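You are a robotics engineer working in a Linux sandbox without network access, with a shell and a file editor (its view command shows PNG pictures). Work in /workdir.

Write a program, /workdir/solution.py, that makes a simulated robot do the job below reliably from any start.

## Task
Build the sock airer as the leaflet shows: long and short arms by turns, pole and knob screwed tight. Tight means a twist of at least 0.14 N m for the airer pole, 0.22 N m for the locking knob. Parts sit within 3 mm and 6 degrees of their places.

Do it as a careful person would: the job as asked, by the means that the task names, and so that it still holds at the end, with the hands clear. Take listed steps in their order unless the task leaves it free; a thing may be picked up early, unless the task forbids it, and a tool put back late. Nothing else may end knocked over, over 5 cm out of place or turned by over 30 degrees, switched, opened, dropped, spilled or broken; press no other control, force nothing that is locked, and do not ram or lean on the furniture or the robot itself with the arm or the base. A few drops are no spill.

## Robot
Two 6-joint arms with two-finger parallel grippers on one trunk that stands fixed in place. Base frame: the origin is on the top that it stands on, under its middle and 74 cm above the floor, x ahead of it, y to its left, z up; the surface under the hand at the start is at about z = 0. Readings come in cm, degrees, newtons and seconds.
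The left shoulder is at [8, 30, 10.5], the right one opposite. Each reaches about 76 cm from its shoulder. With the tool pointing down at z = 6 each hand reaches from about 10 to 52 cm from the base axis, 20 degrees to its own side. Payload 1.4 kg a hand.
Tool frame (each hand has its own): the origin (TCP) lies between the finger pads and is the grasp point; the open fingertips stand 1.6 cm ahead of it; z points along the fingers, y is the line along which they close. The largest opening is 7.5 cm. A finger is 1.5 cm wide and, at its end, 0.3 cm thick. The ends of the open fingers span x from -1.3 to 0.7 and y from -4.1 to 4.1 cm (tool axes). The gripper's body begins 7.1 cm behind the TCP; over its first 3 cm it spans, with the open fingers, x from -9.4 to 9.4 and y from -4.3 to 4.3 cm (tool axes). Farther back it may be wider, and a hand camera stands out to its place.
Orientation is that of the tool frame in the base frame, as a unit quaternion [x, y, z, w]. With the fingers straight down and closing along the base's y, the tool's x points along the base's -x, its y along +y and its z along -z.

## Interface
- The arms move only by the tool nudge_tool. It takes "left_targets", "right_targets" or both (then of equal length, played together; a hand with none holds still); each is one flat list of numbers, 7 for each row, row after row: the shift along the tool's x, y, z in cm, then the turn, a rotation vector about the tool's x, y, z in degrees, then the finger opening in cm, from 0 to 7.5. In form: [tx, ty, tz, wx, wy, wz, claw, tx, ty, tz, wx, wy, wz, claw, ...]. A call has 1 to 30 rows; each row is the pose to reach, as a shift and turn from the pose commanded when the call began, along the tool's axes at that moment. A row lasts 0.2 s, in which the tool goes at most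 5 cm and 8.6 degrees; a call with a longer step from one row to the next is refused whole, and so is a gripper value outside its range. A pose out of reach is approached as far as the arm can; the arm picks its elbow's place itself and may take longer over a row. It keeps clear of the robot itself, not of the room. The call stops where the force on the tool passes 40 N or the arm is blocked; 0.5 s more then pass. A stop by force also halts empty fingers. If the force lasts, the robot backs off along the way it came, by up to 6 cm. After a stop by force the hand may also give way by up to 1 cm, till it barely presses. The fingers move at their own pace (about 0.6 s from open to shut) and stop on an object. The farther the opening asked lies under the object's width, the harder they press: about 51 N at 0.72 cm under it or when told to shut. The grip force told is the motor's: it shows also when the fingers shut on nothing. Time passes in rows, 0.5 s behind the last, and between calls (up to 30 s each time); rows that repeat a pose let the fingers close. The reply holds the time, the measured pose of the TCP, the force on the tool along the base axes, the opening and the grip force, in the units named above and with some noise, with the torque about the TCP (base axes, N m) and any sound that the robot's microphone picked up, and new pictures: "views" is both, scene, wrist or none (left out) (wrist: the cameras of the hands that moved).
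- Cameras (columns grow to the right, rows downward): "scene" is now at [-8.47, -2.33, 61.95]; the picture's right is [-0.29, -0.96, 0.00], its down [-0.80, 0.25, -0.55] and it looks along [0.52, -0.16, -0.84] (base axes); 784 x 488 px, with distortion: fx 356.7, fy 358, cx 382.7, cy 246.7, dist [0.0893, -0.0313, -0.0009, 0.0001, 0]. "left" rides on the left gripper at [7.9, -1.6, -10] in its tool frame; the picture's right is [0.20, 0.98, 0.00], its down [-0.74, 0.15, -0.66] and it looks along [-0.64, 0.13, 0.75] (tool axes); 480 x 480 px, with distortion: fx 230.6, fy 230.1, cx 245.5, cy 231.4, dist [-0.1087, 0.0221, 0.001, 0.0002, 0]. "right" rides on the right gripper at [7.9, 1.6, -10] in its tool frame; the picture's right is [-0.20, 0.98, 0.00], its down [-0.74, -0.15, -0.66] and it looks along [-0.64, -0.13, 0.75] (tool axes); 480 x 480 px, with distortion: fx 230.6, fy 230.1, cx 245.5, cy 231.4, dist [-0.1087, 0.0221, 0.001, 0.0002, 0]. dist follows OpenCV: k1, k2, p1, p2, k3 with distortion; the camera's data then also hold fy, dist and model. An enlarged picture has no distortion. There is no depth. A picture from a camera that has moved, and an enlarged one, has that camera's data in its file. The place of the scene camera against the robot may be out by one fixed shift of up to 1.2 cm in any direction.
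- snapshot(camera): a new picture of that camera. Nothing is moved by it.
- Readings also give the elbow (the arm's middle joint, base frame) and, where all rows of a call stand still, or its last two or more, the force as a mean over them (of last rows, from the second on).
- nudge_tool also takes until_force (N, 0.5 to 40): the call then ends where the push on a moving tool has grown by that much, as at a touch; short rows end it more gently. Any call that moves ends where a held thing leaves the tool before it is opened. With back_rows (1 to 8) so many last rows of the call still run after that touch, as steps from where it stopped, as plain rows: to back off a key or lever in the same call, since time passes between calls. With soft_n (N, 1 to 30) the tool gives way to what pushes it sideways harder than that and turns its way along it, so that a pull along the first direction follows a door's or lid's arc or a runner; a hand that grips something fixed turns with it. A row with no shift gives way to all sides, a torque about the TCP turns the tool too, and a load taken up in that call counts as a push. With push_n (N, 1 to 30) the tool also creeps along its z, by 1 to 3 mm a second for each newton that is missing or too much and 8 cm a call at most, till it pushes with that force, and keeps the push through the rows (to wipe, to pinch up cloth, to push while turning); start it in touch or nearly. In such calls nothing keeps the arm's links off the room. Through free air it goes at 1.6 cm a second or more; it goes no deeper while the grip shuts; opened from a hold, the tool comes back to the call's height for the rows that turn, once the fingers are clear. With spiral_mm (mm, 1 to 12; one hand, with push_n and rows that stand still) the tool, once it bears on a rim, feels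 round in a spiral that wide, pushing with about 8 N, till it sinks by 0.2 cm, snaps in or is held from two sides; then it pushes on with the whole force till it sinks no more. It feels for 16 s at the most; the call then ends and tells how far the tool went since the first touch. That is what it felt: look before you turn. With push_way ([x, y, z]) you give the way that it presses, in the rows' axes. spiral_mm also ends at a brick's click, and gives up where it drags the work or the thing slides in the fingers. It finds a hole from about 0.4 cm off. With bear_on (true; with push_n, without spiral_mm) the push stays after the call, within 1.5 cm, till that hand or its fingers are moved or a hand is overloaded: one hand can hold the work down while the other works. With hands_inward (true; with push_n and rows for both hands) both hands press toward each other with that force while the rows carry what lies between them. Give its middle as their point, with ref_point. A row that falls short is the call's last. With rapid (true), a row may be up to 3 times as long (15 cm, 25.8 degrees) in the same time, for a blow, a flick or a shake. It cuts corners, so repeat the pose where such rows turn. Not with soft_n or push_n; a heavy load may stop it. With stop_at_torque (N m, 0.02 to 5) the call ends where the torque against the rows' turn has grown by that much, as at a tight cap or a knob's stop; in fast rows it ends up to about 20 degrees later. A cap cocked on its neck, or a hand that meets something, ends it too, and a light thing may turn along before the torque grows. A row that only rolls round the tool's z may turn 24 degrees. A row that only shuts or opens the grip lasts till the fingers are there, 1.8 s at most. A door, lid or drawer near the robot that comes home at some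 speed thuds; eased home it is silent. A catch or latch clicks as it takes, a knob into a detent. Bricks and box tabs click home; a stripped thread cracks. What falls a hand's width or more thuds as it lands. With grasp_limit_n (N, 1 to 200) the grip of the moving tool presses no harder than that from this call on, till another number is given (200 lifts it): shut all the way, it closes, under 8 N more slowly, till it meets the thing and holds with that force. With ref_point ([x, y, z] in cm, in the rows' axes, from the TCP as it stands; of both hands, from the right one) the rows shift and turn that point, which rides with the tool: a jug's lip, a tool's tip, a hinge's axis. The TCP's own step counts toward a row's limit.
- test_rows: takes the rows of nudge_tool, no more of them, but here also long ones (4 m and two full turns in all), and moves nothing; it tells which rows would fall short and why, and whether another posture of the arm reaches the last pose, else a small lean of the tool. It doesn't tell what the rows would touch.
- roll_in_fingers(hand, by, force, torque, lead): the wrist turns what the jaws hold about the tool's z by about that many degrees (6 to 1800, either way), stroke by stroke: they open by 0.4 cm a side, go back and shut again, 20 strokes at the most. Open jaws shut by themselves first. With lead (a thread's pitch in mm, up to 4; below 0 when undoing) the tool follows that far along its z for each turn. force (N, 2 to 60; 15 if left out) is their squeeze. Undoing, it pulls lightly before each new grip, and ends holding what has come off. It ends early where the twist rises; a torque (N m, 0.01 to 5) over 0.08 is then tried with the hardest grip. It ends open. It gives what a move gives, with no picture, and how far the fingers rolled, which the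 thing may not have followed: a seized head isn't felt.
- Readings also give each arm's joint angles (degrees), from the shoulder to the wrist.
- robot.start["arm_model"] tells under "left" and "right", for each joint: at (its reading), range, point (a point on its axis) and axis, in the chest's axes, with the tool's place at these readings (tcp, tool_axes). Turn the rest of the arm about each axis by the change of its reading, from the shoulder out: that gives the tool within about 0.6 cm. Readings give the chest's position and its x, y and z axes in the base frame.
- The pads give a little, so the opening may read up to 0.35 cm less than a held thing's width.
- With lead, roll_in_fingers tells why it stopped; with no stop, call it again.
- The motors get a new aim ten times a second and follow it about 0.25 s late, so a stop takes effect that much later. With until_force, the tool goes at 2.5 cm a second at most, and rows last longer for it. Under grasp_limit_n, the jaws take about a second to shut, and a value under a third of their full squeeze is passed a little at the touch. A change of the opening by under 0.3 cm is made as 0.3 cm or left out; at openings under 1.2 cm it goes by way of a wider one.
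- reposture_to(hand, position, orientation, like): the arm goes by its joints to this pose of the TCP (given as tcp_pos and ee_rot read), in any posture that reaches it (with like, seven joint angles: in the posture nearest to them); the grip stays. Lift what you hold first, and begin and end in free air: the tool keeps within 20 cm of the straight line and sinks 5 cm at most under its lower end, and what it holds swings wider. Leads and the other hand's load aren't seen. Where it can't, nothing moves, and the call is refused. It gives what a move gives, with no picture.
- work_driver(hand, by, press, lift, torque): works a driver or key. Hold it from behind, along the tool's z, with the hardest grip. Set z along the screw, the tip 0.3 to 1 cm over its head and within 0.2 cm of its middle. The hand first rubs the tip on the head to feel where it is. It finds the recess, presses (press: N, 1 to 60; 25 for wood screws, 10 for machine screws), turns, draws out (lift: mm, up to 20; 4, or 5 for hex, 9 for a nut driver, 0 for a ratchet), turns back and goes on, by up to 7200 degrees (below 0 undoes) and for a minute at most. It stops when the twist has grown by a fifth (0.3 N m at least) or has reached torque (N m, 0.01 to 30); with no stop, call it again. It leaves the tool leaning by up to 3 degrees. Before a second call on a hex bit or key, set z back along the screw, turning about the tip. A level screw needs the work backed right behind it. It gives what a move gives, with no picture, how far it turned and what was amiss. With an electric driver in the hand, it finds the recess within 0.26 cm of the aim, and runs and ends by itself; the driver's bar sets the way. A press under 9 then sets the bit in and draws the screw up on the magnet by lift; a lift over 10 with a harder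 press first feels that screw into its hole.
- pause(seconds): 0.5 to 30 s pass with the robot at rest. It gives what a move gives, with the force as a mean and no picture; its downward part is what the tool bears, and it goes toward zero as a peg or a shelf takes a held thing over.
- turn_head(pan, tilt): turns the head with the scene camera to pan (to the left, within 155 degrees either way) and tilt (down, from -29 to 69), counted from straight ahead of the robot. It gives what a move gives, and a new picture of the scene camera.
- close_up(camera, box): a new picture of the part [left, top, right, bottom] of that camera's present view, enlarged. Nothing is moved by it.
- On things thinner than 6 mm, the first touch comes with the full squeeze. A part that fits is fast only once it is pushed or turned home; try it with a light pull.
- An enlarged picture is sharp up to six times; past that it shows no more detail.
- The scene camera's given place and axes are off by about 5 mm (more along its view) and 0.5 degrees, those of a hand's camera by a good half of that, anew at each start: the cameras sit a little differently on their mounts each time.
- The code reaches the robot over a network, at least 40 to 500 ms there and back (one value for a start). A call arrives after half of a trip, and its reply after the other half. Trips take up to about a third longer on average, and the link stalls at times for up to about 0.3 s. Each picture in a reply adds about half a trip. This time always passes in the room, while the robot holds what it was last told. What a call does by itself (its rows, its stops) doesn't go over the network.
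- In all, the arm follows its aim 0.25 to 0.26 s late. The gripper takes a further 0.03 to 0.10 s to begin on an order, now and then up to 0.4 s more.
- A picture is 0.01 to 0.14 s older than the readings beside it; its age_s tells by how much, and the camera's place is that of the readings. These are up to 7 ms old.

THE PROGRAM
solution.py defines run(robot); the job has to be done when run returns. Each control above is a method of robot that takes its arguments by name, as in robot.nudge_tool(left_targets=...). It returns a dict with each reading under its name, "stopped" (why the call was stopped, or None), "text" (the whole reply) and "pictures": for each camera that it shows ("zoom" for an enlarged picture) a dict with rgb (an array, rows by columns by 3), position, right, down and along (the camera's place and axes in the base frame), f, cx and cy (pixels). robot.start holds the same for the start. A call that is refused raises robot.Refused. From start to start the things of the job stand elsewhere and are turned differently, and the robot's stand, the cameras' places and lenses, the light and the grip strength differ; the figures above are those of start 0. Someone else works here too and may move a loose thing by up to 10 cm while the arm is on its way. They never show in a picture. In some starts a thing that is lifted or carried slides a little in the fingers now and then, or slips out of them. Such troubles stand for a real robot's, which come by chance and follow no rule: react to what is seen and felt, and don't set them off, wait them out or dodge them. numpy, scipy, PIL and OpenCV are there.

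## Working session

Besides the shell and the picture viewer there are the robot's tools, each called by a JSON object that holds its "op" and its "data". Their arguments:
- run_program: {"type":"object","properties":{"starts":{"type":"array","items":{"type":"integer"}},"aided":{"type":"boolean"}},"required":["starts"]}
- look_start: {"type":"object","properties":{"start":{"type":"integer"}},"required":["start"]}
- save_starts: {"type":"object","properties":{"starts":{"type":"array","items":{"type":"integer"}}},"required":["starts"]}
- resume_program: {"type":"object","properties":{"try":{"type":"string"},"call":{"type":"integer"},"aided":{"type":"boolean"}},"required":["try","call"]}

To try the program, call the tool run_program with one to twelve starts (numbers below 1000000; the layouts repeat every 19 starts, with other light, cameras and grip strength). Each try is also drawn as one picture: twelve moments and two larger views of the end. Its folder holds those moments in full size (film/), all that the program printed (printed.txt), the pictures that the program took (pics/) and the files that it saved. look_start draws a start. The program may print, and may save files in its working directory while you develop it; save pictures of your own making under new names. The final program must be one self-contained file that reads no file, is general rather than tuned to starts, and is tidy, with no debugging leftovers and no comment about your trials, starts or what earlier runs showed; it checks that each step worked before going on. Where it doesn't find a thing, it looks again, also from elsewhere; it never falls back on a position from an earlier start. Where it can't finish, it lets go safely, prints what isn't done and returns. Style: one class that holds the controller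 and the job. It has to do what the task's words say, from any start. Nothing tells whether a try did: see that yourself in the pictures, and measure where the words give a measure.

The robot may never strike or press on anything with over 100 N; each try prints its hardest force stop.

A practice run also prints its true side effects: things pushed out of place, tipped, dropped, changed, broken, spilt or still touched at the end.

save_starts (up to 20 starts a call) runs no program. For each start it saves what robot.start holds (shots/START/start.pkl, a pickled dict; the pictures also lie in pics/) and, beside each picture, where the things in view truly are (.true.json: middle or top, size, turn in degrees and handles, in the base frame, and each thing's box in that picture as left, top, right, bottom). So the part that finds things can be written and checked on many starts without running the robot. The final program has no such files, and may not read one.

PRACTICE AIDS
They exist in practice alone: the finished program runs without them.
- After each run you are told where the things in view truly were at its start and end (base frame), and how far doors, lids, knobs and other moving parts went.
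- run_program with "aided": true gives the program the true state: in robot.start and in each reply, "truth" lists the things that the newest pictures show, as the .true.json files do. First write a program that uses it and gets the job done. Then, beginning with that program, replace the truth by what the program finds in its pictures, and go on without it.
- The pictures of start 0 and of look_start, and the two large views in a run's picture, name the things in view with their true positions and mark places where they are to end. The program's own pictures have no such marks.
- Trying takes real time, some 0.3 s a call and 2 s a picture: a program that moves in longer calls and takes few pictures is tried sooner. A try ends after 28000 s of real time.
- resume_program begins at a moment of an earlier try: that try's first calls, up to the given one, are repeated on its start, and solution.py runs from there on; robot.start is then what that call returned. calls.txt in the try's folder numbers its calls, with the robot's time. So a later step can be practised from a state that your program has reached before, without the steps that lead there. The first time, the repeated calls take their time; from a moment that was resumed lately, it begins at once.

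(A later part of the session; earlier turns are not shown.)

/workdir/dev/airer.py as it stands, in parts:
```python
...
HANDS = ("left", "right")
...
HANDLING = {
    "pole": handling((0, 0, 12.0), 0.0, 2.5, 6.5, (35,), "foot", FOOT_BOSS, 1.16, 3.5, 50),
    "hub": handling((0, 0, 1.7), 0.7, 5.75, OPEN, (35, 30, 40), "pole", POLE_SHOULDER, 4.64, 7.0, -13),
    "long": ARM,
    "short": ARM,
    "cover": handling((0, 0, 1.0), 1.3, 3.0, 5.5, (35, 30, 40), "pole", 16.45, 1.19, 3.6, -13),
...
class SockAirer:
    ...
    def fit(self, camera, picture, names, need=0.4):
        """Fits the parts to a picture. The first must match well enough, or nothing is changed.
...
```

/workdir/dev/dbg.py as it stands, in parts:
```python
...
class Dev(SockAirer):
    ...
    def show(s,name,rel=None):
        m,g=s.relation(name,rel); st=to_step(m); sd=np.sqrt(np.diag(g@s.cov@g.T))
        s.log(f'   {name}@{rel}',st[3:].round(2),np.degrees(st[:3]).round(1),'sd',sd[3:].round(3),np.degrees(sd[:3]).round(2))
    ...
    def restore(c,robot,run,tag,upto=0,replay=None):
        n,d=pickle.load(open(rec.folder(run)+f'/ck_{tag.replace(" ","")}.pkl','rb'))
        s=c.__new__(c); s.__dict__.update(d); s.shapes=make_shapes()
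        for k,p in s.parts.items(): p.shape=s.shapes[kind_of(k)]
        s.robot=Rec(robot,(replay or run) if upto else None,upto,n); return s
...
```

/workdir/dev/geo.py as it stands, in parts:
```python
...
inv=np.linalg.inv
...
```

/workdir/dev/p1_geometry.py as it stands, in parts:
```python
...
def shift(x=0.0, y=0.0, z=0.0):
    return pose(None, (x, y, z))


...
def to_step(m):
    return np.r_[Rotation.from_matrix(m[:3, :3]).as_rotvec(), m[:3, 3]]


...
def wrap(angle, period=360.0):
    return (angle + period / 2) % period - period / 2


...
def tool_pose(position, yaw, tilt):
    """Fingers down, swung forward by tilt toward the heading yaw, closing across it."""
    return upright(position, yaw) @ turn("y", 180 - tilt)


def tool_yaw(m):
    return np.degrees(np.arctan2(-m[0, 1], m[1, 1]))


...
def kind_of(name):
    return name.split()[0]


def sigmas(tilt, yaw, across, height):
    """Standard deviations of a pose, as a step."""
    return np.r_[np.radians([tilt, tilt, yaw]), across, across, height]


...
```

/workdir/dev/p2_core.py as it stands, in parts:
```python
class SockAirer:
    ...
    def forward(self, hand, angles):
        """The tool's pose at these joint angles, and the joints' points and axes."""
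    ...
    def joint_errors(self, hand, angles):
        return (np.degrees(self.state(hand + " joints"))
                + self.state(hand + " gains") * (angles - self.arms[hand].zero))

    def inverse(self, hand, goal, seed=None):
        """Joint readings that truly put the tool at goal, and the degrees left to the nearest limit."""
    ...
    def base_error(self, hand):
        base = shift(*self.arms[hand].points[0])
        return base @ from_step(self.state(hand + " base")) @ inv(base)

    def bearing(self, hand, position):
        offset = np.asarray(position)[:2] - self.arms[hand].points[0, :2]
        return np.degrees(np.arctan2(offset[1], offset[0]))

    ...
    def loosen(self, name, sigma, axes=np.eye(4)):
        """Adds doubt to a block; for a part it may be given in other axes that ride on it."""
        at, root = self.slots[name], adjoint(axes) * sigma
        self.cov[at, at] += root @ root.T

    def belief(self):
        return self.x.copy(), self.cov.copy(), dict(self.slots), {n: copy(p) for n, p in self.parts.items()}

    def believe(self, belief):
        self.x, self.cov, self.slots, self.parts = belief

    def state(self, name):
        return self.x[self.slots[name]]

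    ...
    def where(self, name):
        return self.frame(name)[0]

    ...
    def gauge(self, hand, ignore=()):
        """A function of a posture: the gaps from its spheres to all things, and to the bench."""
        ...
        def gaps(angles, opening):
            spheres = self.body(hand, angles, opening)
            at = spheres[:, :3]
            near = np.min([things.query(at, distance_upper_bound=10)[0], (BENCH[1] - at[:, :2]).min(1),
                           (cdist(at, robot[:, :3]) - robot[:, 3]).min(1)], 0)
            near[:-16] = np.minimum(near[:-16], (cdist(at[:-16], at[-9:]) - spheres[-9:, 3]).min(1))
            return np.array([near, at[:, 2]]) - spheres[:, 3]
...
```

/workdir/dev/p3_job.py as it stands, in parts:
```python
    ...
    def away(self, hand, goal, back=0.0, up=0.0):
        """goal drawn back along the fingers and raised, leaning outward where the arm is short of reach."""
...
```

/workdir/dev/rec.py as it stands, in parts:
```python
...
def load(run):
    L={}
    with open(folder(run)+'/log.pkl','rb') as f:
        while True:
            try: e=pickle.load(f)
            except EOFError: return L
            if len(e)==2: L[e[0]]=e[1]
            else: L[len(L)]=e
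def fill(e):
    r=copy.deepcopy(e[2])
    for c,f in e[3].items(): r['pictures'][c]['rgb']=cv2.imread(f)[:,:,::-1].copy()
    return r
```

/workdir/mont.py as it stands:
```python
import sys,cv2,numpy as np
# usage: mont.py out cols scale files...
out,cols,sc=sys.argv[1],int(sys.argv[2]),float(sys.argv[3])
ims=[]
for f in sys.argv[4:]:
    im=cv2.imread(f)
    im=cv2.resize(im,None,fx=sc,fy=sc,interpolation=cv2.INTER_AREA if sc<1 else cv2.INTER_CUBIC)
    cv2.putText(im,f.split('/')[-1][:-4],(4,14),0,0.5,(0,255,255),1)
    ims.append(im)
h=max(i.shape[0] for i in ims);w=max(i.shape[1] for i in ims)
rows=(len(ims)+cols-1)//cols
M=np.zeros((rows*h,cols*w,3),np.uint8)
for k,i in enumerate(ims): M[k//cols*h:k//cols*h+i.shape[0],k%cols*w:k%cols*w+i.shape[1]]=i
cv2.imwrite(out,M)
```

```bash
cd /workdir; ls runs | tail; tail -40 runs/020_start5/dev.txt; python3 mont.py pics/m.jpg 3 1 runs/020_start5/ov/0401.jpg runs/020_start5/ov/0407.jpg runs/020_start5/ov/0405*.jpg; ls runs/020_start5/ov | tail -20
```

```text
014_start2
015_start2
016_start2
017_start2
018_start2
019_start2
020_start0
020_start13
020_start5
020_start8
[374] fit right x1.5 short4:0.83 hub:0.73 pole:0.64 long1:0.94 long2:0.97 long3:0.95 long4:0.96 short1:1.00 short2:0.85 short3:0.91 sur 4.7
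[374] watch short 4 off [-0.05 -0.28  4.68] [-0.5  1.7  0.1] sd 0.03 F[3.6, -0.5, 3.3] Tz 0.06 o0.84 g39.4 
[376] fit right x1.6 short4:0.82 hub:0.72 pole:0.60 long1:0.95 long2:0.98 long3:0.94 long4:0.94 short1:0.99 short2:0.92 short3:0.92 sur 3.3
[377] fit scene x6.1 short4:0.85 hub:0.83 pole:0.75 long1:0.98 long2:0.97 long3:0.86 long4:1.00 short1:0.80 short2:1.00 short3:0.96 sur 4.6
[377] watch short 4 off [-0.13  0.22  3.41] [0.5 1.1 0.1] sd 0.01 F[1.3, 0.8, 2.4] Tz -0.03 o0.84 g39.0 
[385] crept short 4 off [-0.03 -0.02  2.99] [-0.1 -0.2 -0.1] sd 0.04 F[-2.0, -0.6, -4.4] Tz -0.01 o0.84 g39.7 
[387] fit right x1.7 short4:0.83 hub:0.79 pole:0.69 long1:0.94 long2:0.98 long3:0.95 long4:0.93 short1:1.00 short2:0.97 short3:0.94 sur 3.1
[388] fit scene x6.0 short4:0.88 hub:0.82 pole:0.69 long1:0.97 long2:0.98 long3:0.81 long4:1.00 short1:0.81 short2:0.99 short3:0.96 sur 3.5
[388] watch short 4 off [-0.04 -0.    2.32] [-0.1 -0.1 -0.1] sd 0.01 F[2.3, 0.9, 3.0] Tz -0.07 o0.84 g39.4 
[390] fit right x1.9 short4:0.92 hub:0.75 pole:0.63 long1:0.81 long2:1.00 long3:0.93 long4:0.93 short1:1.00 short2:0.98 short3:0.81 sur 4.7
[391] fit scene x6.0 short4:0.88 hub:0.80 pole:0.72 long1:0.98 long2:0.95 long4:0.99 short1:0.99 short2:0.99 short3:0.97 sur 6.0
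[391] watch short 4 off [-0.04  0.01  0.14] [-0.   0.2 -0.2] sd 0.01 F[0.9, -0.4, 1.9] Tz -0.05 o0.84 g39.6 
[393] fit right x1.9 short4:0.97 hub:0.76 pole:0.63 long1:0.93 long2:1.00 long3:0.93 long4:0.94 short1:0.98 short2:0.98 short3:0.77 sur 4.6
[394] fit scene x6.1 short4:0.86 hub:0.79 pole:0.76 long1:0.99 long2:0.96 long4:0.99 short1:0.99 short2:0.98 short3:0.95 sur 5.5
[394] watch short 4 off [ 0.03 -0.03  0.02] [-0.3 -1.   0. ] sd 0.02 F[0.6, -0.1, 8.0] Tz -0.03 o0.84 g38.9 
[397] fit right x2.5 short4:0.88 hub:0.75 pole:0.64 long1:0.97 long2:0.98 long3:0.99 long4:0.94 short1:1.00 short2:0.85 short3:0.91 sur 4.6
[398] fit scene x6.0 short4:0.88 hub:0.77 pole:0.71 long1:0.99 long2:0.98 long3:0.92 long4:0.99 short1:0.99 short2:0.99 short3:0.96 sur 7.2
[398] watch short 4 off [-0.01 -0.04  0.06] [-0.1  1.3  0.2] sd 0.01 F[-0.5, 1.1, -2.3] Tz -0.04 o2.62 g0.1 
== checkpoint cover call 398 t=508.7
[401] fit right x4.0 cover:0.08 sur 2.3
== RECOVER cover the cover isn't where it was
== checkpoint rec401 call 401 t=515.7
[407] fit scene x6.0 cover:0.79 sur 0.3
== checkpoint cover call 407 t=528.2
[410] fit right x4.0 cover:0.10 sur 2.9
== RECOVER cover the cover isn't where it was
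== checkpoint rec410 call 410 t=539.1
[416] fit scene x6.0 cover:0.79 sur 0.2
== checkpoint cover call 416 t=551.8
[419] fit right x4.1 cover:0.09 sur 2.5
== RECOVER cover the cover isn't where it was
== checkpoint rec419 call 419 t=562.8
[425] fit scene x6.0 cover:0.80 sur 0.2
== checkpoint cover call 425 t=575.4
[428] fit right x4.0 cover:0.13 sur 3.3
== RECOVER cover the cover isn't where it was
== checkpoint rec428 call 428 t=586.3
[434] fit scene x6.0 cover:0.75 sur 0.2
GAVE UP the cover could not be fitted
== checkpoint end call 436 t=599.2
0373.jpg
0374.jpg
0376.jpg
0377.jpg
0387.jpg
0388.jpg
0390.jpg
0391.jpg
0393.jpg
0394.jpg
0397.jpg
0398.jpg
0401.jpg
0407.jpg
0410.jpg
0416.jpg
0419.jpg
0425.jpg
0428.jpg
0434.jpg[ WARN:0@0.020] global loadsave.cpp:275 findDecoder imread_('runs/020_start5/ov/0405*.jpg'): can't open/read file: check file path/integrity
Traceback (most recent call last):
  File "/workdir/mont.py", line 7, in <module>
    im=cv2.resize(im,None,fx=sc,fy=sc,interpolation=cv2.INTER_AREA if sc<1 else cv2.INTER_CUBIC)
cv2.error: OpenCV(4.12.0) /io/opencv/modules/imgproc/src/resize.cpp:4208: error: (-215:Assertion failed) !ssize.empty() in function 'resize'
```

```bash
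cd /workdir; tail -25 runs/020_start0/dev.txt; echo; grep -n -A12 -B3 RECOVER runs/020_start8/dev.txt | head -80; cat runs/020_start0/printed.txt
```

```text
[426] watch cover off [ 0.17 -0.21  4.17] [-0.  -0.2 -0.4] sd 0.03 F[0.8, 1.3, 2.8] Tz -0.03 o2.74 g39.2 
[428] fit right x3.5 cover:0.75 long1:0.95 long2:0.96 long3:0.84 long4:0.95 short1:0.92 short2:1.00 short3:0.96 short4:0.80 hub:0.73 sur 3.9
[429] fit scene x6.0 cover:0.82 pole:0.96 long1:0.97 long2:0.81 long3:0.99 long4:0.98 short1:0.66 short2:0.81 short4:0.97 hub:0.83 sur 5.9
[429] watch cover off [-0.27 -0.07  1.52] [-0.3  1.1  0. ] sd 0.02 F[3.2, 1.5, 2.4] Tz -0.03 o2.74 g39.3 
[432] crept cover off [-0.02  0.02  1.24] [-0.1  0.1  0.3] sd 0.03 F[-1.1, 0.3, -3.0] Tz 0.0 o2.74 g38.7 
[434] fit right x3.7 cover:0.77 pole:0.52 long1:0.81 long3:0.88 long4:0.90 short1:0.86 short2:0.81 short3:0.95 short4:0.86 hub:0.78 sur 3.3
[435] fit scene x6.0 cover:0.82 pole:0.94 long1:0.95 long2:0.81 long3:1.00 long4:1.00 short1:0.76 short2:0.82 short4:0.94 hub:0.88 sur 4.8
[435] watch cover off [0.01 0.03 0.71] [0.  0.2 0.2] sd 0.02 F[2.8, 1.3, 2.8] Tz 0.01 o2.74 g39.1 
[437] fit right x4.1 cover:0.77 pole:0.28 long1:0.88 long3:0.91 short1:0.73 short3:1.00 hub:0.70 sur 4.3
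[438] fit scene x6.0 cover:0.82 pole:0.88 long1:0.95 long2:0.85 long3:1.00 long4:1.00 short1:0.98 short2:0.81 short4:0.93 hub:0.89 sur 7.3
[438] watch cover off [0.04 0.01 0.03] [ 0.  -0.2  0.2] sd 0.01 F[0.8, -0.7, 7.1] Tz 0.03 o2.74 g39.3 
[441] fit right x5.0 cover:0.84 pole:0.64 long1:1.00 long3:0.98 short1:0.80 short3:0.98 short4:0.88 hub:0.78 sur 3.3
[442] fit scene x6.1 cover:0.86 pole:0.91 long1:0.99 long2:0.79 long3:0.99 long4:1.00 short1:0.97 short2:0.78 short4:0.94 hub:0.86 sur 4.7
[442] watch cover off [0.02 0.01 0.06] [-0.1  0.1  0.2] sd 0.01 F[-0.3, 0.1, -3.0] Tz 0.05 o5.44 g0.0 
== checkpoint knob call 442 t=655.8
[445] fit right x5.2 knob:1.00 sur 1.7
[447] fit right x4.2 knob:0.93 sur 0.9
[448] at knob pads [-0.03 -0.09 -0.09] tilt 0.2 roll 0.1 sd 0.06 F[-2.8, 0.1, 0.3] Tz 0.01 o5.94 g0.1 
[449] shut knob pads [ 0.07 -0.1  -0.11] tilt 0.3 roll 0.3 sd 0.06 F[1.7, -0.9, 3.1] Tz 0.0 o3.28 g40.6 
[451] fit right x4.6 knob:0.91 sur 1.8
[451] held knob pads [ 0.02  0.03 -0.06] tilt 0.3 roll 0.2 sd 0.04 F[4.0, -0.7, -1.5] Tz -0.03 o3.28 g40.8 
== RECOVER knob the right arm was stopped in row 29 (right hand): the held thing left the tool; the commanded pose is now the measured one
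== checkpoint rec452 call 452 t=681.2
GAVE UP lost it
== checkpoint end call 454 t=681.2

70-== checkpoint hub call 111 t=199.4
71-[114] fit right x3.8 hub:0.86 sur 2.4
72-[116] fit right x3.1 hub:0.15 sur 0.8
73:== RECOVER hub the hub isn't where it was
74-== checkpoint rec116 call 116 t=207.3
75-[122] fit scene x6.0 hub:0.93 sur 1.1
76-== checkpoint hub call 122 t=220.7
77-[124] fit right x3.9 hub:0.86 sur 2.5
78-[126] fit right x3.1 hub:0.81 sur 2.3
79-[127] at hub pads [ 0.15 -0.02  0.04] tilt 35.3 roll -0.1 sd 0.11 F[3.7, 1.9, 1.1] Tz -0.06 o7.5 g0.1 
80-[128] shut hub pads [ 0.13  0.03 -0.01] tilt 35.1 roll -0.0 sd 0.11 F[-0.8, 1.3, -0.6] Tz 0.0 o5.68 g34.4 
81-[130] fit right x3.1 hub:0.83 sur 0.9
82-[130] held hub pads [ 0.02 -0.02 -0.1 ] tilt 35.4 roll 0.0 sd 0.08 F[0.3, -0.5, -2.3] Tz -0.01 o5.68 g34.7 
83-[132] fit right x3.1 hub:0.83 sur 0.2
84-[132] held hub pads [ 0.02 -0.02 -0.1 ] tilt 35.3 roll 0.0 sd 0.08 F[1.9, 2.0, 3.4] Tz -0.05 o5.68 g34.0 
85-[133] fit right x2.2 hub:0.87 pole:0.85 sur 1.5
--
122-[183] fit scene x6.0 long1:0.68 hub:0.87 pole:0.79 sur 3.5
123-[183] watch long 1 off [-0.08 -0.06  0.  ] [-0.6  0.3  0.3] sd 0.03 F[-3.2, -0.7, -4.0] Tz 0.04 o2.6 g0.1 
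124-== checkpoint long 2 call 183 t=290.0
125:== RECOVER long 2 neither hand can take the long 2
126-== checkpoint rec183 call 183 t=290.0
127-[186] fit scene x6.0 long2:0.91 sur 3.9
128-[186] fit scene x6.0 long2:0.93 sur 2.8
129-== checkpoint long 2 call 186 t=295.9
130-[189] fit right x2.8 long2:0.77 sur 1.8
131-[191] fit right x2.4 long2:0.89 sur 3.0
132-[192] at long 2 pads [ 0.13 -0.07  0.06] tilt 30.2 roll -0.2 sd 0.09 F[-1.0, 0.8, 1.4] Tz -0.06 o2.6 g0.2 
133-[193] shut long 2 pads [0.16 0.08 0.04] tilt 30.2 roll 0.4 sd 0.09 F[1.3, 3.0, 3.1] Tz 0.02 o0.81 g39.8 
134-[195] fit right x2.5 long2:0.93 sur 1.2
135-[195] held long 2 pads [ 0.24 -0.01 -0.01] tilt 30.6 roll 0.1 sd 0.07 F[-0.8, 0.0, -2.5] Tz -0.01 o0.81 g39.6 
136-[197] fit right x2.5 long2:0.96 sur 0.3
137-[197] held long 2 pads [ 0.24 -0.01 -0.  ] tilt 30.6 roll 0.1 sd 0.07 F[3.0, 1.1, 3.1] Tz -0.08 o0.81 g39.9 
The pole took a twist of 0.27 N m.
Setback: the hub isn't where it was.
Setback: the right arm was stopped in row 29 (right hand): the held thing left the tool; the commanded pose is now the measured one.
GAVE UP lost it
real 907 cpu 70
```

```bash
cd /workdir; python3 mont.py pics/m.jpg 3 0.8 runs/020_start5/ov/0401.jpg runs/020_start5/ov/0407.jpg runs/020_start5/ov/0410.jpg runs/020_start0/img/0453_scene.png runs/020_start0/img/0454_right.png runs/020_start0/ov/0451.jpg; python3 - <<'E'
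import json
d=json.load(open('/workdir/shots/0/pics/000_scene.true.json')) if False else None
import glob
print(glob.glob('/workdir/shots/0/*'),glob.glob('/workdir/shots/0/pics/*'))
E
```

```text
['/workdir/shots/0/start.pkl', '/workdir/shots/0/pics'] ['/workdir/shots/0/pics/000_scene.png', '/workdir/shots/0/pics/000_left.json', '/workdir/shots/0/pics/000_left.png', '/workdir/shots/0/pics/000_scene.json', '/workdir/shots/0/pics/000_scene.true.json', '/workdir/shots/0/pics/000_right.true.json', '/workdir/shots/0/pics/000_right.png', '/workdir/shots/0/pics/000_left.true.json', '/workdir/shots/0/pics/000_right.json']
```

View /workdir/pics/m.jpg

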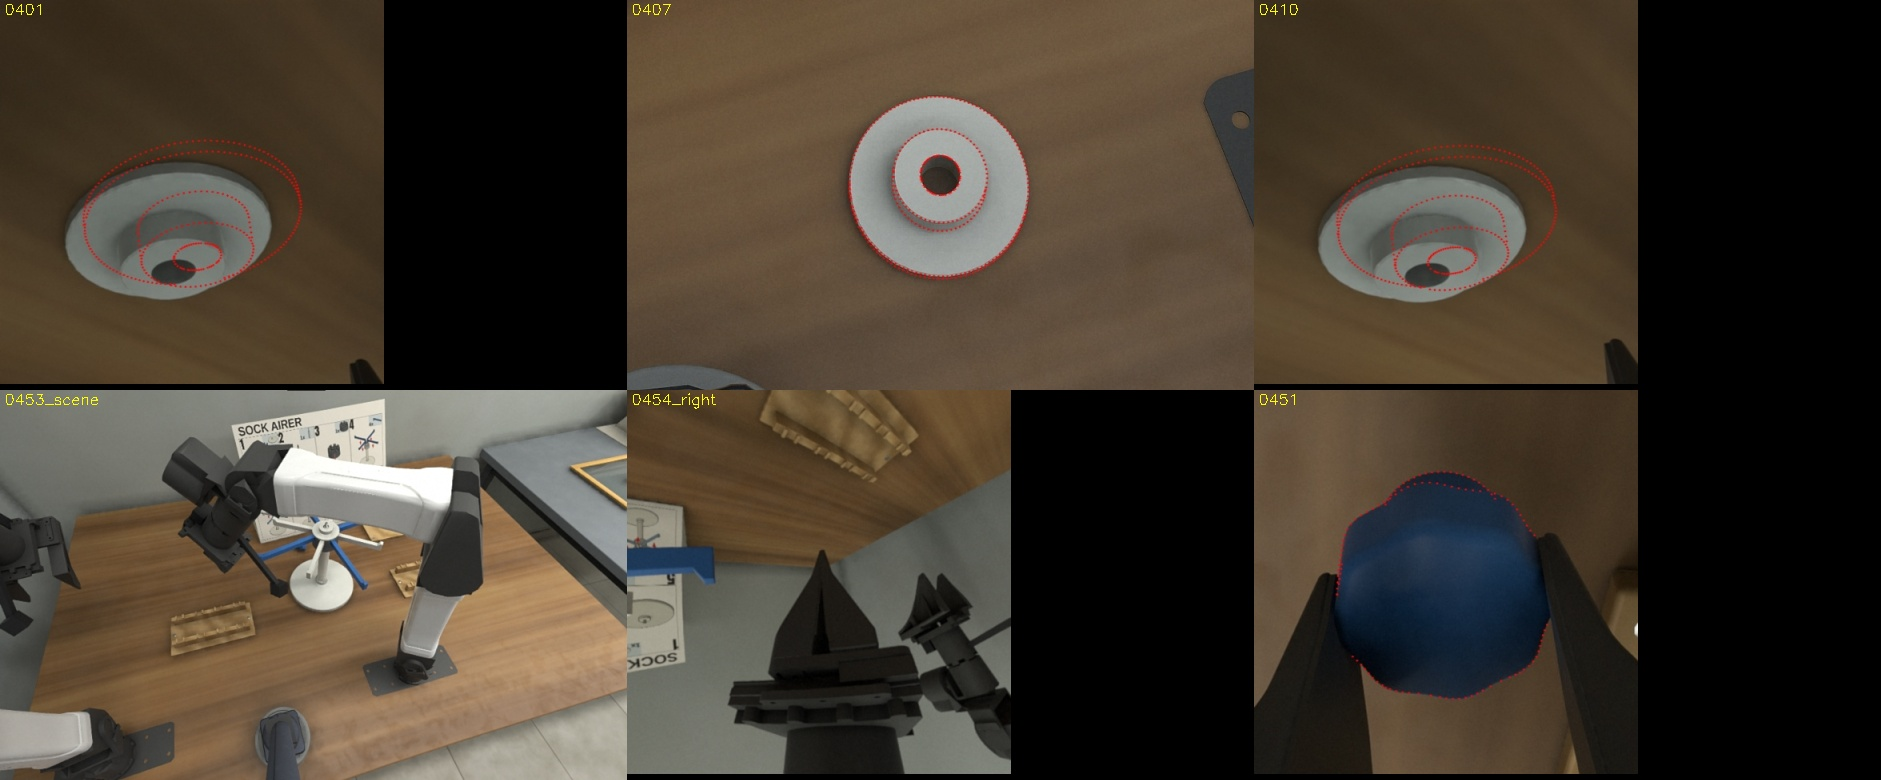

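```bash
cd /workdir; cat > /tmp/a.py <<'E'
import sys; sys.path.insert(0,'/workdir/dev')
from dbg import *
import json
for k in range(19):
    t=json.load(open(f'/workdir/shots/{k}/pics/000_scene.true.json'))
    t=t if isinstance(t,list) else t.get('things',t)
    print(k,' '.join(f"{x['name']}:{np.round(x['centre'][:2]).astype(int).tolist()}" for x in t if 'arm' not in x['name'] and 'pole' not in x['name']))
s=Dev.restore(None,'020_start0','knob')
print(s.arms['right'].limits,s.arms['right'].points,s.arms['right'].axes,s.arms['right'].zero)
def why(s,name,hand,tilts):
    how=HANDLING[kind_of(name)]; place=s.where(name); gaps=s.gauge(hand,ignore=(name,)); b=s.bearing(hand,place[:3,3])
    print(name,place[:3,3].round(1))
    for tilt in tilts:
        for yaw in range(0,360,s.shapes[kind_of(name)].period or 15):
            g=place@tool_pose(how.point,yaw,tilt)@shift(z=-how.depth); aside=wrap(tool_yaw(g)-b)
            if abs(aside)<110:
                o=[]
                for back,up in ((0,0),(8,0),(3,0),(0,4)):
                    a,room=s.inverse(hand,s.away(hand,g,back,up) if back+up else g); th,be=gaps(a,how.gape)
                    o.append(f'r{room:.0f}(j{np.minimum(a-s.arms[hand].limits[:,0],s.arms[hand].limits[:,1]-a).argmin()}) t{th.min():.1f}@{th.argmin()} b{be[20:].min():.1f}')
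                print(tilt,round(aside),' | '.join(o))
why(s,'knob','right',(40,))
s=Dev.restore(None,'020_start8','long 2'); s=Dev.restore(None,'020_start8','rec183'); why(s,'long 2','right',(30,35))
E
python3 /tmp/a.py
```

```text
0 airer hub:[60, 9] hub cover:[43, -1] locking knob:[39, -34] airer foot:[33, -18]
1 airer hub:[32, 28] hub cover:[53, 2] locking knob:[43, -32] airer foot:[33, -18] leaflet:[63, -28]
2 airer hub:[44, 14] hub cover:[40, 27] locking knob:[51, -44] airer foot:[33, -18]
3 airer hub:[44, 18] hub cover:[37, -4] locking knob:[53, -41] airer foot:[33, -18]
4 airer hub:[43, 10] hub cover:[33, 26] locking knob:[50, -38] airer foot:[33, -18]
5 airer hub:[34, -7] hub cover:[9, -11] locking knob:[33, -43] leaflet:[53, -18] airer foot:[28, -23]
6 airer hub:[42, 26] hub cover:[19, -2] locking knob:[48, -44] airer foot:[33, -18]
7 airer hub:[42, -3] hub cover:[48, 14] locking knob:[47, -35] airer foot:[33, -18]
8 airer hub:[48, -22] hub cover:[50, 2] locking knob:[51, -60] airer foot:[33, -28]
9 airer hub:[20, 16] hub cover:[33, -14] locking knob:[38, -55] airer foot:[33, -28] leaflet:[59, -15]
10 airer hub:[51, 15] hub cover:[37, -1] locking knob:[50, -44] airer foot:[33, -18]
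11 airer hub:[55, 18] hub cover:[43, 2] locking knob:[45, -42] airer foot:[33, -18]
12 airer hub:[46, 10] hub cover:[32, 18] locking knob:[34, -40] leaflet:[54, -20] airer foot:[28, -23]
13 airer hub:[23, 27] hub cover:[42, -3] locking knob:[34, -44] airer foot:[33, -18]
14 airer hub:[42, 6] hub cover:[35, 27] locking knob:[39, -35] airer foot:[33, -18]
15 airer hub:[33, 20] hub cover:[34, -9] locking knob:[35, -39] airer foot:[28, -23] leaflet:[58, -17]
16 airer hub:[43, 15] hub cover:[43, -14] locking knob:[39, -41] airer foot:[33, -28] leaflet:[63, -29]
17 airer hub:[42, 3] hub cover:[16, -11] locking knob:[49, -49] airer foot:[33, -28] leaflet:[64, -21]
18 airer hub:[60, 15] hub cover:[44, 9] locking knob:[50, -31] airer foot:[33, -18]
[[-148.  173.]
 [ -88.  118.]
 [  20.  175.]
 [ -88.   88.]
 [   2.  178.]
 [-118.  118.]] [[  6.   -29.98   6.43]
 [  7.39 -31.42  10.52]
 [  8.71 -32.78  36.86]
 [ 26.24 -50.91  37.11]
 [ 29.   -53.77  29.72]
 [ 26.24 -50.95  26.18]] [[ 0.          0.          1.        ]
 [ 0.71890675  0.69510653  0.        ]
 [ 0.71890675  0.69510653  0.        ]
 [ 0.71890675  0.69510653  0.        ]
 [-0.69510469  0.71890485 -0.00230002]
 [-0.00419985 -0.00729974 -0.99996454]] [-45.96   4.12  99.06  76.69  90.46 -45.61]
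knob [ 39.2 -34.6   0.1]
40 26 r39(j2) t1.1@33 b1.6 | r43(j2) t1.3@22 b1.6 | r39(j2) t-0.2@22 b1.6 | r45(j2) t-0.7@22 b1.6
40 71 r34(j5) t0.9@29 b1.6 | r17(j3) t3.0@22 b1.6 | r29(j5) t0.5@22 b1.6 | r30(j3) t-1.8@22 b1.6
40 -109 r-8(j5) t-1.3@34 b1.6 | r-17(j5) t-1.4@33 b1.6 | r-11(j5) t-2.3@34 b1.6 | r-8(j5) t-1.8@20 b1.6
40 -64 r45(j3) t-2.1@34 b1.6 | r22(j3) t-1.3@31 b1.6 | r36(j3) t-1.6@33 b1.6 | r35(j3) t-1.6@33 b1.6
40 -19 r37(j2) t-1.2@35 b1.6 | r41(j2) t-0.9@22 b1.6 | r38(j2) t-0.3@33 b1.6 | r44(j2) t-1.9@33 b1.6
long 2 [37.4 -5.4  4.2]
```

```bash
cd /workdir; head -40 runs/020_start8/dev.txt; ls runs/020_start8/ov | head -30; python3 mont.py pics/m.jpg 2 1 runs/020_start8/ov/0186.jpg runs/020_start8/ov/0186_1.jpg runs/020_start8/ov/0189.jpg runs/020_start8/img/0186_zoom.png
```

```text
[4] fit scene x6.0 foot:0.95 sur 0.7
[5] fit scene x2.9 leaflet:0.91 sur 2.5
[6] fit scene x5.1 pole:0.94 sur 1.1
[7] fit scene x6.1 hub:0.94 sur 0.7
[8] fit scene x6.0 cover:0.89 sur 0.7
[9] fit scene x6.1 long1:0.81 sur 0.7
[9] fit scene x6.1 long1:0.98 sur 0.9
[10] fit scene x6.0 long2:0.93 sur 4.3
[10] fit scene x6.0 long2:0.93 sur 2.8
[11] fit scene x6.1 long3:0.82 sur 1.4
[11] fit scene x6.1 long3:0.94 sur 1.2
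[12] fit scene x6.0 long4:0.89 sur 1.8
[12] fit scene x6.0 long4:0.98 sur 1.3
[13] fit scene x6.1 short1:0.96 sur 1.0
[13] fit scene x6.1 short1:0.71 sur 2.7
[13] fit scene x6.1 short1:0.18 sur 2.2
[13] fit scene x6.1 short1:0.23 sur 2.1
[14] fit scene x6.2 short2:0.95 sur 1.0
[14] fit scene x6.2 short2:0.72 sur 2.6
[14] fit scene x6.2 short2:0.21 sur 2.5
[14] fit scene x6.2 short2:0.25 sur 2.7
[15] fit scene x6.1 short3:0.96 sur 0.9
[15] fit scene x6.1 short3:0.70 sur 2.0
[16] fit scene x6.1 short4:0.95 sur 1.0
[16] fit scene x6.1 short4:0.67 sur 2.0
[17] fit scene x6.0 knob:1.00 sur 1.0
== checkpoint pole call 17 t=7.1
[20] fit right x1.8 pole:0.90 sur 1.0
[22] fit right x1.4 pole:0.88 sur 2.3
[23] at pole pads [-0.01 -0.08 -0.11] tilt 35.0 roll 0.2 sd 0.21 F[-6.9, 8.7, -3.7] Tz -0.05 o6.5 g0.0 
[24] shut pole pads [-0.04 -0.05 -0.44] tilt 34.9 roll 0.0 sd 0.21 F[0.1, -0.3, 0.6] Tz -0.02 o2.38 g33.4 
[26] fit right x1.3 pole:0.99 sur 1.2
[26] held pole pads [ 0.04  0.01 -0.49] tilt 34.6 roll -0.2 sd 0.11 F[-1.7, 1.7, -3.1] Tz 0.02 o2.38 g34.1 
[28] fit right x1.2 pole:0.88 sur 0.3
[28] held pole pads [ 0.03  0.02 -0.48] tilt 34.6 roll -0.2 sd 0.11 F[2.0, -1.2, 0.8] Tz -0.03 o2.38 g33.7 
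[29] fit right x3.2 pole:0.90 foot:0.84 sur 1.9
[29] watch pole off [-0.58 -0.18  3.34] [-1.3  1.2  0.8] sd 0.05 F[2.0, -1.2, 0.8] Tz -0.03 o2.38 g33.7 
[31] fit right x3.4 pole:0.92 foot:0.86 sur 1.4
[32] fit scene x6.1 pole:0.80 foot:0.96 sur 1.0
[32] watch pole off [-0.03  0.27  1.92] [0.1 0.2 0.8] sd 0.02 F[0.4, -1.3, 1.9] Tz 0.02 o2.38 g33.9 
0004.jpg
0005.jpg
0006.jpg
0007.jpg
0008.jpg
0009.jpg
0009_1.jpg
0010.jpg
0010_1.jpg
0011.jpg
0011_1.jpg
0012.jpg
0012_1.jpg
0013.jpg
0013_1.jpg
0013_2.jpg
0013_3.jpg
0014.jpg
0014_1.jpg
0014_2.jpg
0014_3.jpg
0015.jpg
0015_1.jpg
0016.jpg
0016_1.jpg
0017.jpg
0020.jpg
0022.jpg
0026.jpg
0028.jpg
```

View /workdir/pics/m.jpg

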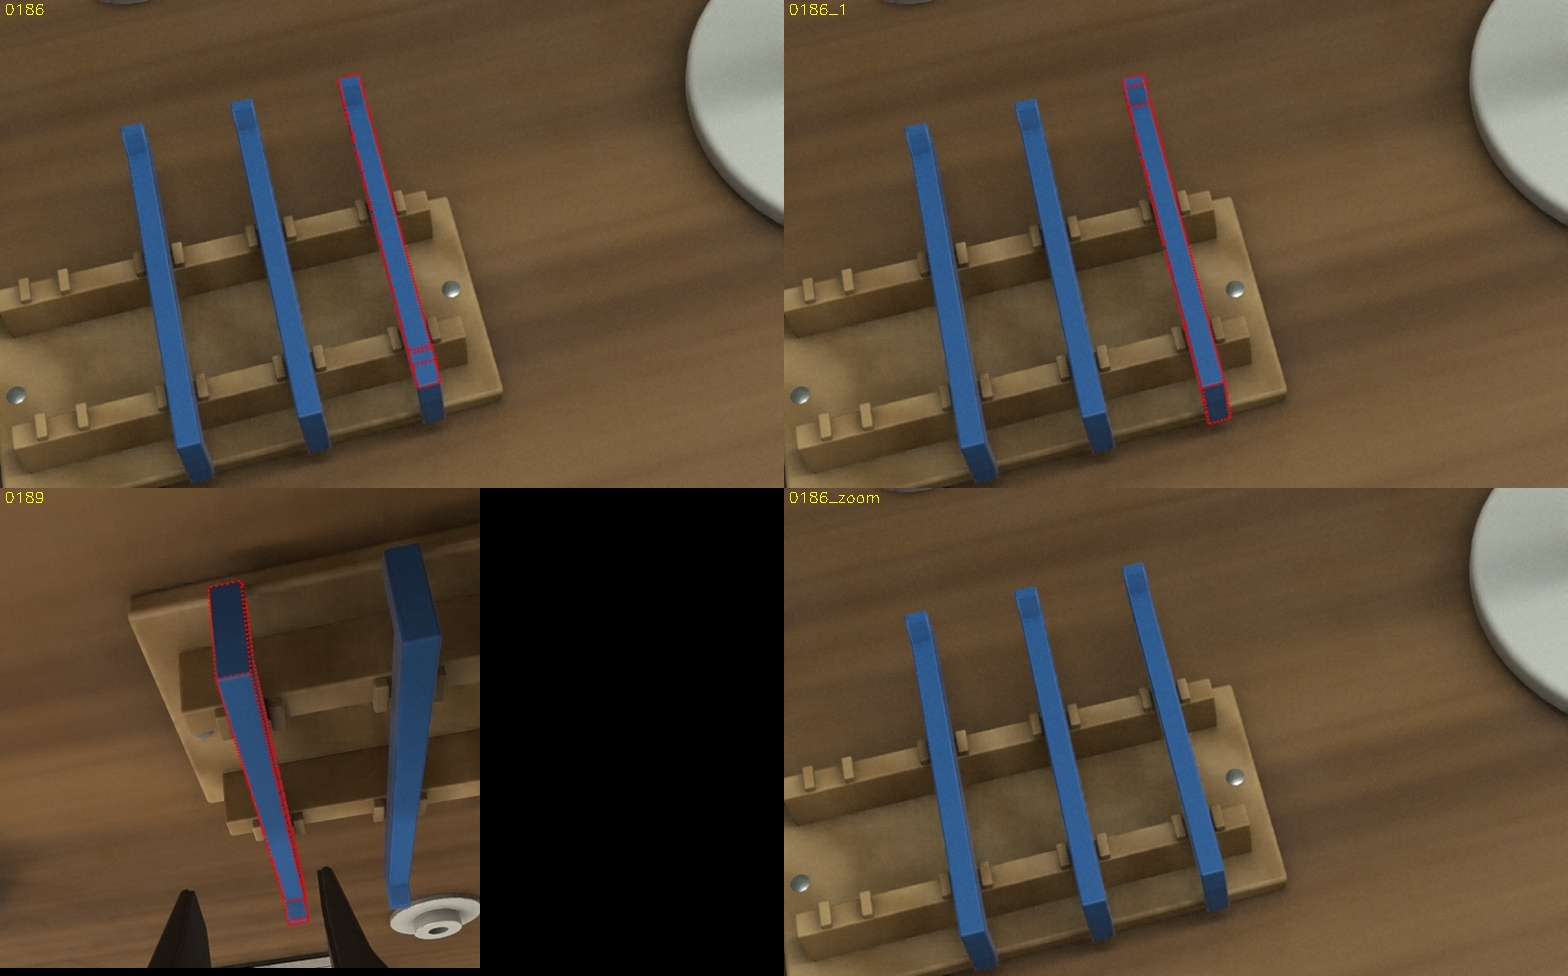

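```bash
cd /workdir; cat > /tmp/a.py <<'E'
import sys; sys.path.insert(0,'/workdir/dev')
from dbg import *
import json
t=json.load(open(f'/workdir/shots/5/pics/000_scene.true.json'))
t=t if isinstance(t,list) else t.get('things',t)
print([x for x in t if 'cover' in x['name'] or 'foot' in x['name']])
s=Dev.restore(None,'020_start5','rec401')
L=rec.load('020_start5')
s.show('cover'); s.show('foot'); s.show('right'); s.show('cover','right camera'); print(s.arms['right'].angles)
for n in ('right base','right joints','right gains','right mount','scene'): print(n,s.state(n).round(3),np.sqrt(np.diag(s.cov)[s.slots[n]]).round(3))
pic=rec.fill(L[401])['pictures']['zoom']
b=s.belief()
s.loosen('cover',sigmas(0,0,1,1)); print(s.fit('right',pic,['cover'])); s.show('cover'); s.believe(b)
b=s.belief()
s.loosen('cover',sigmas(0,0,1,0)); print(s.fit('right',pic,['cover'])); s.show('cover');s.show('right')
for n in range(399,402): print(L[n][0],L[n][2].get('right_contact_force'),L[n][2].get('right_joint angles'))
E
python3 /tmp/a.py
```

```text
[{'name': 'hub cover', 'centre': [8.7, -10.7, 0.7], 'size': [5.8, 5.5, 1.3], 'yaw': -91.0, 'tilt': 0, 'foot_top_z': [0.0, 1.3], 'box': [355, 301, 391, 337]}, {'name': 'airer foot', 'centre': [28.0, -23.0, 2.3], 'size': [17.0, 17.0, 4.6], 'yaw': -90.0, 'tilt': 0, 'foot_top_z': [0.0, 4.6], 'box': [342, 161, 434, 240]}]
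   cover@None [  9.19 -10.75  -0.  ] [-0. -0. -0.] sd [0.255 0.255 0.019] [0.05 0.05 0.  ]
   foot@None [ 28.44 -22.97  -0.02] [-0. -0.  0.] sd [0.252 0.256 0.016] [0.04 0.04 0.  ]
   right@None [  6.33 -15.62   8.75] [-74.1 127.6  24.3] sd [0.227 0.265 0.172] [0.27 0.23 0.3 ]
   cover@right camera [-0.37 -7.59 19.87] [ -49.2 -119.3  -97.1] sd [0.088 0.089 0.087] [0.24 0.24 0.31]
[123.  -46.8 140.2  60.3 119.3  63.4]
right base [-0.    -0.024  0.     3.385  0.691 -0.783] [0.001 0.001 0.007 0.256 0.256 0.078]
right joints [ 0.001  0.016  0.012  0.117  0.014 -0.085] [0.008 0.002 0.003 0.003 0.001 0.002]
right gains [0.004 0.014 0.002 0.005 0.    0.   ] [0.001 0.002 0.001 0.003 0.003 0.001]
right mount [ 0.004 -0.003 -0.001  0.184 -0.048  0.447] [0.002 0.001 0.001 0.015 0.043 0.03 ]
scene [ 0.     0.005  0.002 -0.211 -0.035 -0.119] [0.001 0.002 0.003 0.28  0.215 0.148]
[401] fit right x4.0 cover:0.81 sur 3.2
{'cover': np.float64(0.8105590062111802)}
   cover@None [ 10.34 -10.44  -0.14] [ 0. -0.  0.] sd [0.268 0.268 0.086] [0.05 0.05 0.  ]
[401] fit right x4.0 cover:0.80 sur 3.2
{'cover': np.float64(0.7975077881619937)}
   cover@None [ 10.32 -10.43  -0.01] [ 0. -0.  0.] sd [0.267 0.268 0.019] [0.05 0.05 0.  ]
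   right@None [  6.31 -15.61   8.87] [-74.3 128.1  24.5] sd [0.223 0.264 0.161] [0.21 0.16 0.27]
nudge_tool [0.1, -0.5, -0.4] [13.9, -18.9, 0.0, 93.8, 72.0, 71.2, -26.4]
nudge_tool [0.8, 1.9, 1.7] [123.0, -46.8, 0.0, 140.2, 60.3, 119.3, 63.4]
close_up None None
```

```bash
cd /workdir; cat > /tmp/a.py <<'E'
import sys; sys.path.insert(0,'/workdir/dev')
from dbg import *
foot={0:(33,-18),5:(28,-23),8:(33,-28),13:(33,-18)}
for k in (0,5,8,13):
    s=Dev.restore(None,f'020_start{k}','end')
    g=s.where('foot')[:2,3]-foot[k]; print('start',k,'gauge',g.round(2))
    for h in HANDS:
        b=s.state(h+' base'); sd=np.sqrt(np.diag(s.cov))
        print(' ',h,'base',np.degrees(b[:3]).round(1),b[3:].round(2),'joints',np.degrees(s.state(h+' joints')).round(1),'gains',s.state(h+' gains').round(3),'mount',np.degrees(s.state(h+' mount')[:3]).round(1),s.state(h+' mount')[3:].round(2))
    h='right'
    for a in ([-46,4,99,77,90,-46],[0,25,73,82,90,0],[0,0,90,60,90,0],[45,25,73,60,90,0],[123,-46.8,140,60,119,63]):
        a=np.array(a,float); read=s.forward(h,a)[0]; tr=s.base_error(h)@s.forward(h,a+s.joint_errors(h,a))[0]
        print('   ',a,read[:3,3].round(0),'err',((tr-read)[:3,3]-[*g,0]).round(2),np.degrees(to_step(inv(read)@tr)[:3]).round(1))
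E
python3 /tmp/a.py; cat dev/kreg.py; cat dev/kerr.py
```

```text
start 0 gauge [ 0.52 -0.51]
  left base [ 0.1 -0.4  0. ] [ 0.04 -0.88 -0.  ] joints [-0.   0.2 -0.  -1.4  0.8  0.8] gains [ 0.001 -0.    -0.003  0.001  0.    -0.001] mount [-0.1  0.1  0.1] [0.28 0.01 0.08]
  right base [-0.1 -0.7  0. ] [ 0.06 -0.25 -0.3 ] joints [ 0.1 -0.1  0.2 -1.1  2.   2.3] gains [ 0.002  0.01  -0.    -0.001 -0.001  0.   ] mount [ 0.2 -0.1  0.1] [ 0.01  0.06 -0.03]
    [-46.   4.  99.  77.  90. -46.] [ 22. -51.  13.] err [-0.66 -0.19 -0.08] [2.2 0.1 2.2]
    [ 0. 25. 73. 82. 90.  0.] [ 40. -30.  13.] err [-0.14 -0.   -0.14] [ 2.1 -1.5  2.1]
    [ 0.  0. 90. 60. 90.  0.] [ 41. -30.  20.] err [-0.26  0.01  0.2 ] [ 2.  -1.7  2.1]
    [45. 25. 73. 60. 90.  0.] [37.  1. 13.] err [-0.16  0.43 -0.11] [ 2.4 -1.2  1.8]
    [123.  -46.8 140.   60.  119.   63. ] [  1. -14.  11.] err [-0.49  0.86 -0.01] [-0.1 -2.5  2.2]
start 5 gauge [0.39 0.03]
  left base [0. 0. 0.] [0. 0. 0.] joints [0. 0. 0. 0. 0. 0.] gains [0. 0. 0. 0. 0. 0.] mount [0. 0. 0.] [0. 0. 0.]
  right base [-0.  -1.4  0. ] [ 3.34  0.68 -0.78] joints [ 0.   1.   0.7  6.7  0.8 -4.9] gains [0.004 0.014 0.002 0.006 0.    0.   ] mount [ 0.2 -0.2 -0.1] [ 0.18 -0.05  0.45]
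    [-46.   4.  99.  77.  90. -46.] [ 22. -51.  13.] err [ 0.49  2.28 -0.42] [-5.4  4.6 -4.9]
    [ 0. 25. 73. 82. 90.  0.] [ 40. -30.  13.] err [-0.17  0.09 -0.07] [ 0.5  7.  -5. ]
    [ 0.  0. 90. 60. 90.  0.] [ 41. -30.  20.] err [-0.16  0.09 -1.5 ] [ 0.5  6.6 -5. ]
    [45. 25. 73. 60. 90.  0.] [37.  1. 13.] err [ 1.01 -1.77 -1.47] [ 1.3  7.3 -5.4]
    [123.  -46.8 140.   60.  119.   63. ] [  1. -14.  11.] err [ 4.82 -1.86 -2.15] [ 6.6  1.8 -9.6]
start 8 gauge [0.48 0.31]
  left base [0. 0. 0.] [0. 0. 0.] joints [0. 0. 0. 0. 0. 0.] gains [0. 0. 0. 0. 0. 0.] mount [0. 0. 0.] [0. 0. 0.]
  right base [ 0.1 -0.8  0.2] [ 0.06  0.45 -0.19] joints [ 0.5  0.3  0.2 -1.4  2.3  0.6] gains [ 0.002  0.008 -0.    -0.001 -0.004  0.002] mount [ 0.1  0.  -0.4] [-0.04 -0.2   0.09]
    [-46.   4.  99.  77.  90. -46.] [ 22. -51.  13.] err [-0.36 -0.45 -0.17] [ 2.1  0.2 -0.1]
    [ 0. 25. 73. 82. 90.  0.] [ 40. -30.  13.] err [ 0.02 -0.   -0.14] [ 2.1 -1.5 -0.1]
    [ 0.  0. 90. 60. 90.  0.] [ 41. -30.  20.] err [-0.08 -0.01  0.22] [ 1.7 -1.7  0.1]
    [45. 25. 73. 60. 90.  0.] [37.  1. 13.] err [-0.2   0.53  0.  ] [ 2.4 -1.4 -0.3]
    [123.  -46.8 140.   60.  119.   63. ] [  1. -14.  11.] err [-0.52  0.71  0.07] [-0.2 -2.7  0.1]
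start 13 gauge [ 0.69 -0.18]
  left base [ 0.3 -0.4  0.1] [ 0.97  0.16 -0.08] joints [-0.3  0.1  0.4  0.2 -1.9  1.5] gains [-0.     0.001 -0.003 -0.001  0.    -0.001] mount [-0.  -0.1 -0.1] [-0.24 -0.05 -0.06]
  right base [ 0.  -0.8  0.1] [ 0.9   0.08 -0.1 ] joints [ 0.2  0.1  0.4 -0.1  1.   0.1] gains [ 0.     0.006  0.001  0.001  0.009 -0.004] mount [ 0.2  0.  -0.3] [0.19 0.05 0.51]
    [-46.   4.  99.  77.  90. -46.] [ 22. -51.  13.] err [-0.07  0.23 -0.05] [ 0.3  0.2 -0.1]
    [ 0. 25. 73. 82. 90.  0.] [ 40. -30.  13.] err [0.02 0.14 0.1 ] [ 0.9 -0.3 -0.4]
    [ 0.  0. 90. 60. 90.  0.] [ 41. -30.  20.] err [-0.04  0.14  0.13] [ 0.8 -0.5 -0.3]
    [45. 25. 73. 60. 90.  0.] [37.  1. 13.] err [ 0.09  0.16 -0.01] [ 1.4 -0.1 -0.6]
    [123.  -46.8 140.   60.  119.   63. ] [  1. -14.  11.] err [ 0.42  0.29 -0.27] [ 0.9 -1.4 -1.1]
from geo import *
import pickle,rec
L=rec.load(6); s=L[0][2]; K=Kin(s['arm_model']['right'],np.array(s['chest position']))
out=pickle.load(open('kerr.pkl','rb'))
def sk(v): return np.array([[0,-v[2],v[1]],[v[2],0,-v[0]],[-v[1],v[0],0]])
rows=[];ys=[];prevq=None
for n,sc,q,F,Tq,C,c,tcp in out:
    q=np.array(q)[Kin.J]; M,P,A=K.fk(q,True); tcp=np.array(tcp)
    D=c@inv(C); y=np.r_[Rot.from_matrix(D[:3,:3]).as_rotvec(),ap(D,tcp)-tcp]
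    J=np.vstack([A.T,np.cross(A,tcp-P).T]); R=M[:3,:3]
    cm=[(P[1]+P[2])/2,(P[2]+P[3])/2,P[4],ap(M,np.array([-4,0,-10]))]; ms=[(1,1.5),(2,1.0),(3,.4),(5,.9)]
    g=np.array([sum(A[j]@np.cross(x-P[j],[0,0,-9.8*m])/100 for x,(k,m) in zip(cm,ms) if k>=j) for j in range(6)])
    dq=np.zeros(6) if prevq is None else np.sign(q-prevq); prevq=q
    f=dict(off=J,tool=np.block([[R,0*R],[0*R,R]]),base=np.block([[np.eye(3),0*R],[-sk(tcp-P[0]),np.eye(3)]]),grav=J*g,back=J*dq,scale=J*np.radians(q-K.at),
      len=np.vstack([np.zeros((3,3)),np.stack([unit(P[2]-P[1]),unit(P[3]-P[2]),unit(P[4]-P[3])],1)]),sin=np.hstack([J*np.sin(np.radians(q)),J*np.cos(np.radians(q))]))
    rows.append(f); ys.append(y)
    if n in(53,62): print('fk-reading',(M[:3,3]-tcp).round(2),g.round(2))
y=np.concatenate(ys); w=np.tile([30]*3+[1]*3,len(ys))
np.set_printoptions(linewidth=200,suppress=True)
for keys in (['off'],['off','tool'],['off','base'],['off','tool','base'],['off','tool','base','grav'],['off','tool','base','back'],['off','tool','base','scale'],['off','tool','base','len'],['off','tool','base','grav','back'],['off','tool','base','grav','back','len','scale'],['off','tool','base','grav','back','len','sin']):
    A=np.vstack([np.hstack([r[k] for k in keys]) for r in rows]); Aw=A*w[:,None]
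    lam=np.where(np.abs(A.reshape(-1,6,A.shape[1])[:,:3]).max((0,1))>1e-9,4,.03)
    x=np.linalg.solve(Aw.T@Aw+np.diag(lam),Aw.T@(y*w)); r=(y-A@x).reshape(-1,6)
    print(keys,np.degrees(r[:,:3].std(0)).round(2),r[:,3:].std(0).round(3))
    if len(keys) in(5,7):
        i=0
        for k in keys: m=rows[0][k].shape[1]; print('     ',k,np.where(lam[i:i+m]>1,np.degrees(x[i:i+m]),x[i:i+m]).round(2)); i+=m
from calib2 import *
import rec
L=rec.load(6); O=world2(); par=pickle.load(open('par.pkl','rb'))
SH={n:f(par[PK(n)]) for n,f in FN.items()}
out=[];ims=[]
for n in range(53,159,3):
    p=rec.fill(L[n])['pictures']['right']; r=L[n-1][2]; C=campose(p)
    # composite shape of the whole world
    E=[]
    for nm,(k,To) in O.items():
        e=SH[k]['edges'].reshape(-1,4,3)@To[:3,:3].T; e[:,0]+=To[:3,3]; E.append(e.reshape(-1,12))
    sh=dict(edges=(np.vstack(E).reshape(-1,4,3)@C[:3,:3]-np.array([C[:3,3]@C[:3,:3],[0]*3,[0]*3,[0]*3])).reshape(-1,12),solids=[])
    p2=dict(p); p2['rgb']=p['rgb'][:250]
    M,sc=search(sh,np.eye(4),np.diag([.05**2]*3+[.5**2]*3),p2,N=3000)
    C1=C@inv(M)
    _,_,Cs,_=bundle(O,[[(p2,list(O))]],par,[],[6,5,4,3,3],osig=(1e-4,1e-3),init=[C1]); c=Cs[0]
    out.append((n,sc,r['right_joint angles'],r['right_contact_force'],r['right_wrist_torque'],C,c,r['right_tcp_pos']))
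    ims.append(draw(p2,c,O,SH,list(O)))
pickle.dump(out,open('kerr.pkl','wb'))
cv2.imwrite('/workdir/pics/a.png',cv2.resize(np.vstack([np.hstack(ims[k:k+6]) for k in range(0,36,6)]),None,fx=.6,fy=.6,interpolation=cv2.INTER_AREA))
for n,sc,q,F,Tq,C,c,tcp in out:
    D=c@inv(C); print(n,round(sc,2),np.round(q).astype(int),np.degrees(Rot.from_matrix(D[:3,:3]).as_rotvec()).round(1),(c-C)[:3,3].round(2),(ap(D,np.array(tcp))-tcp).round(2))
```

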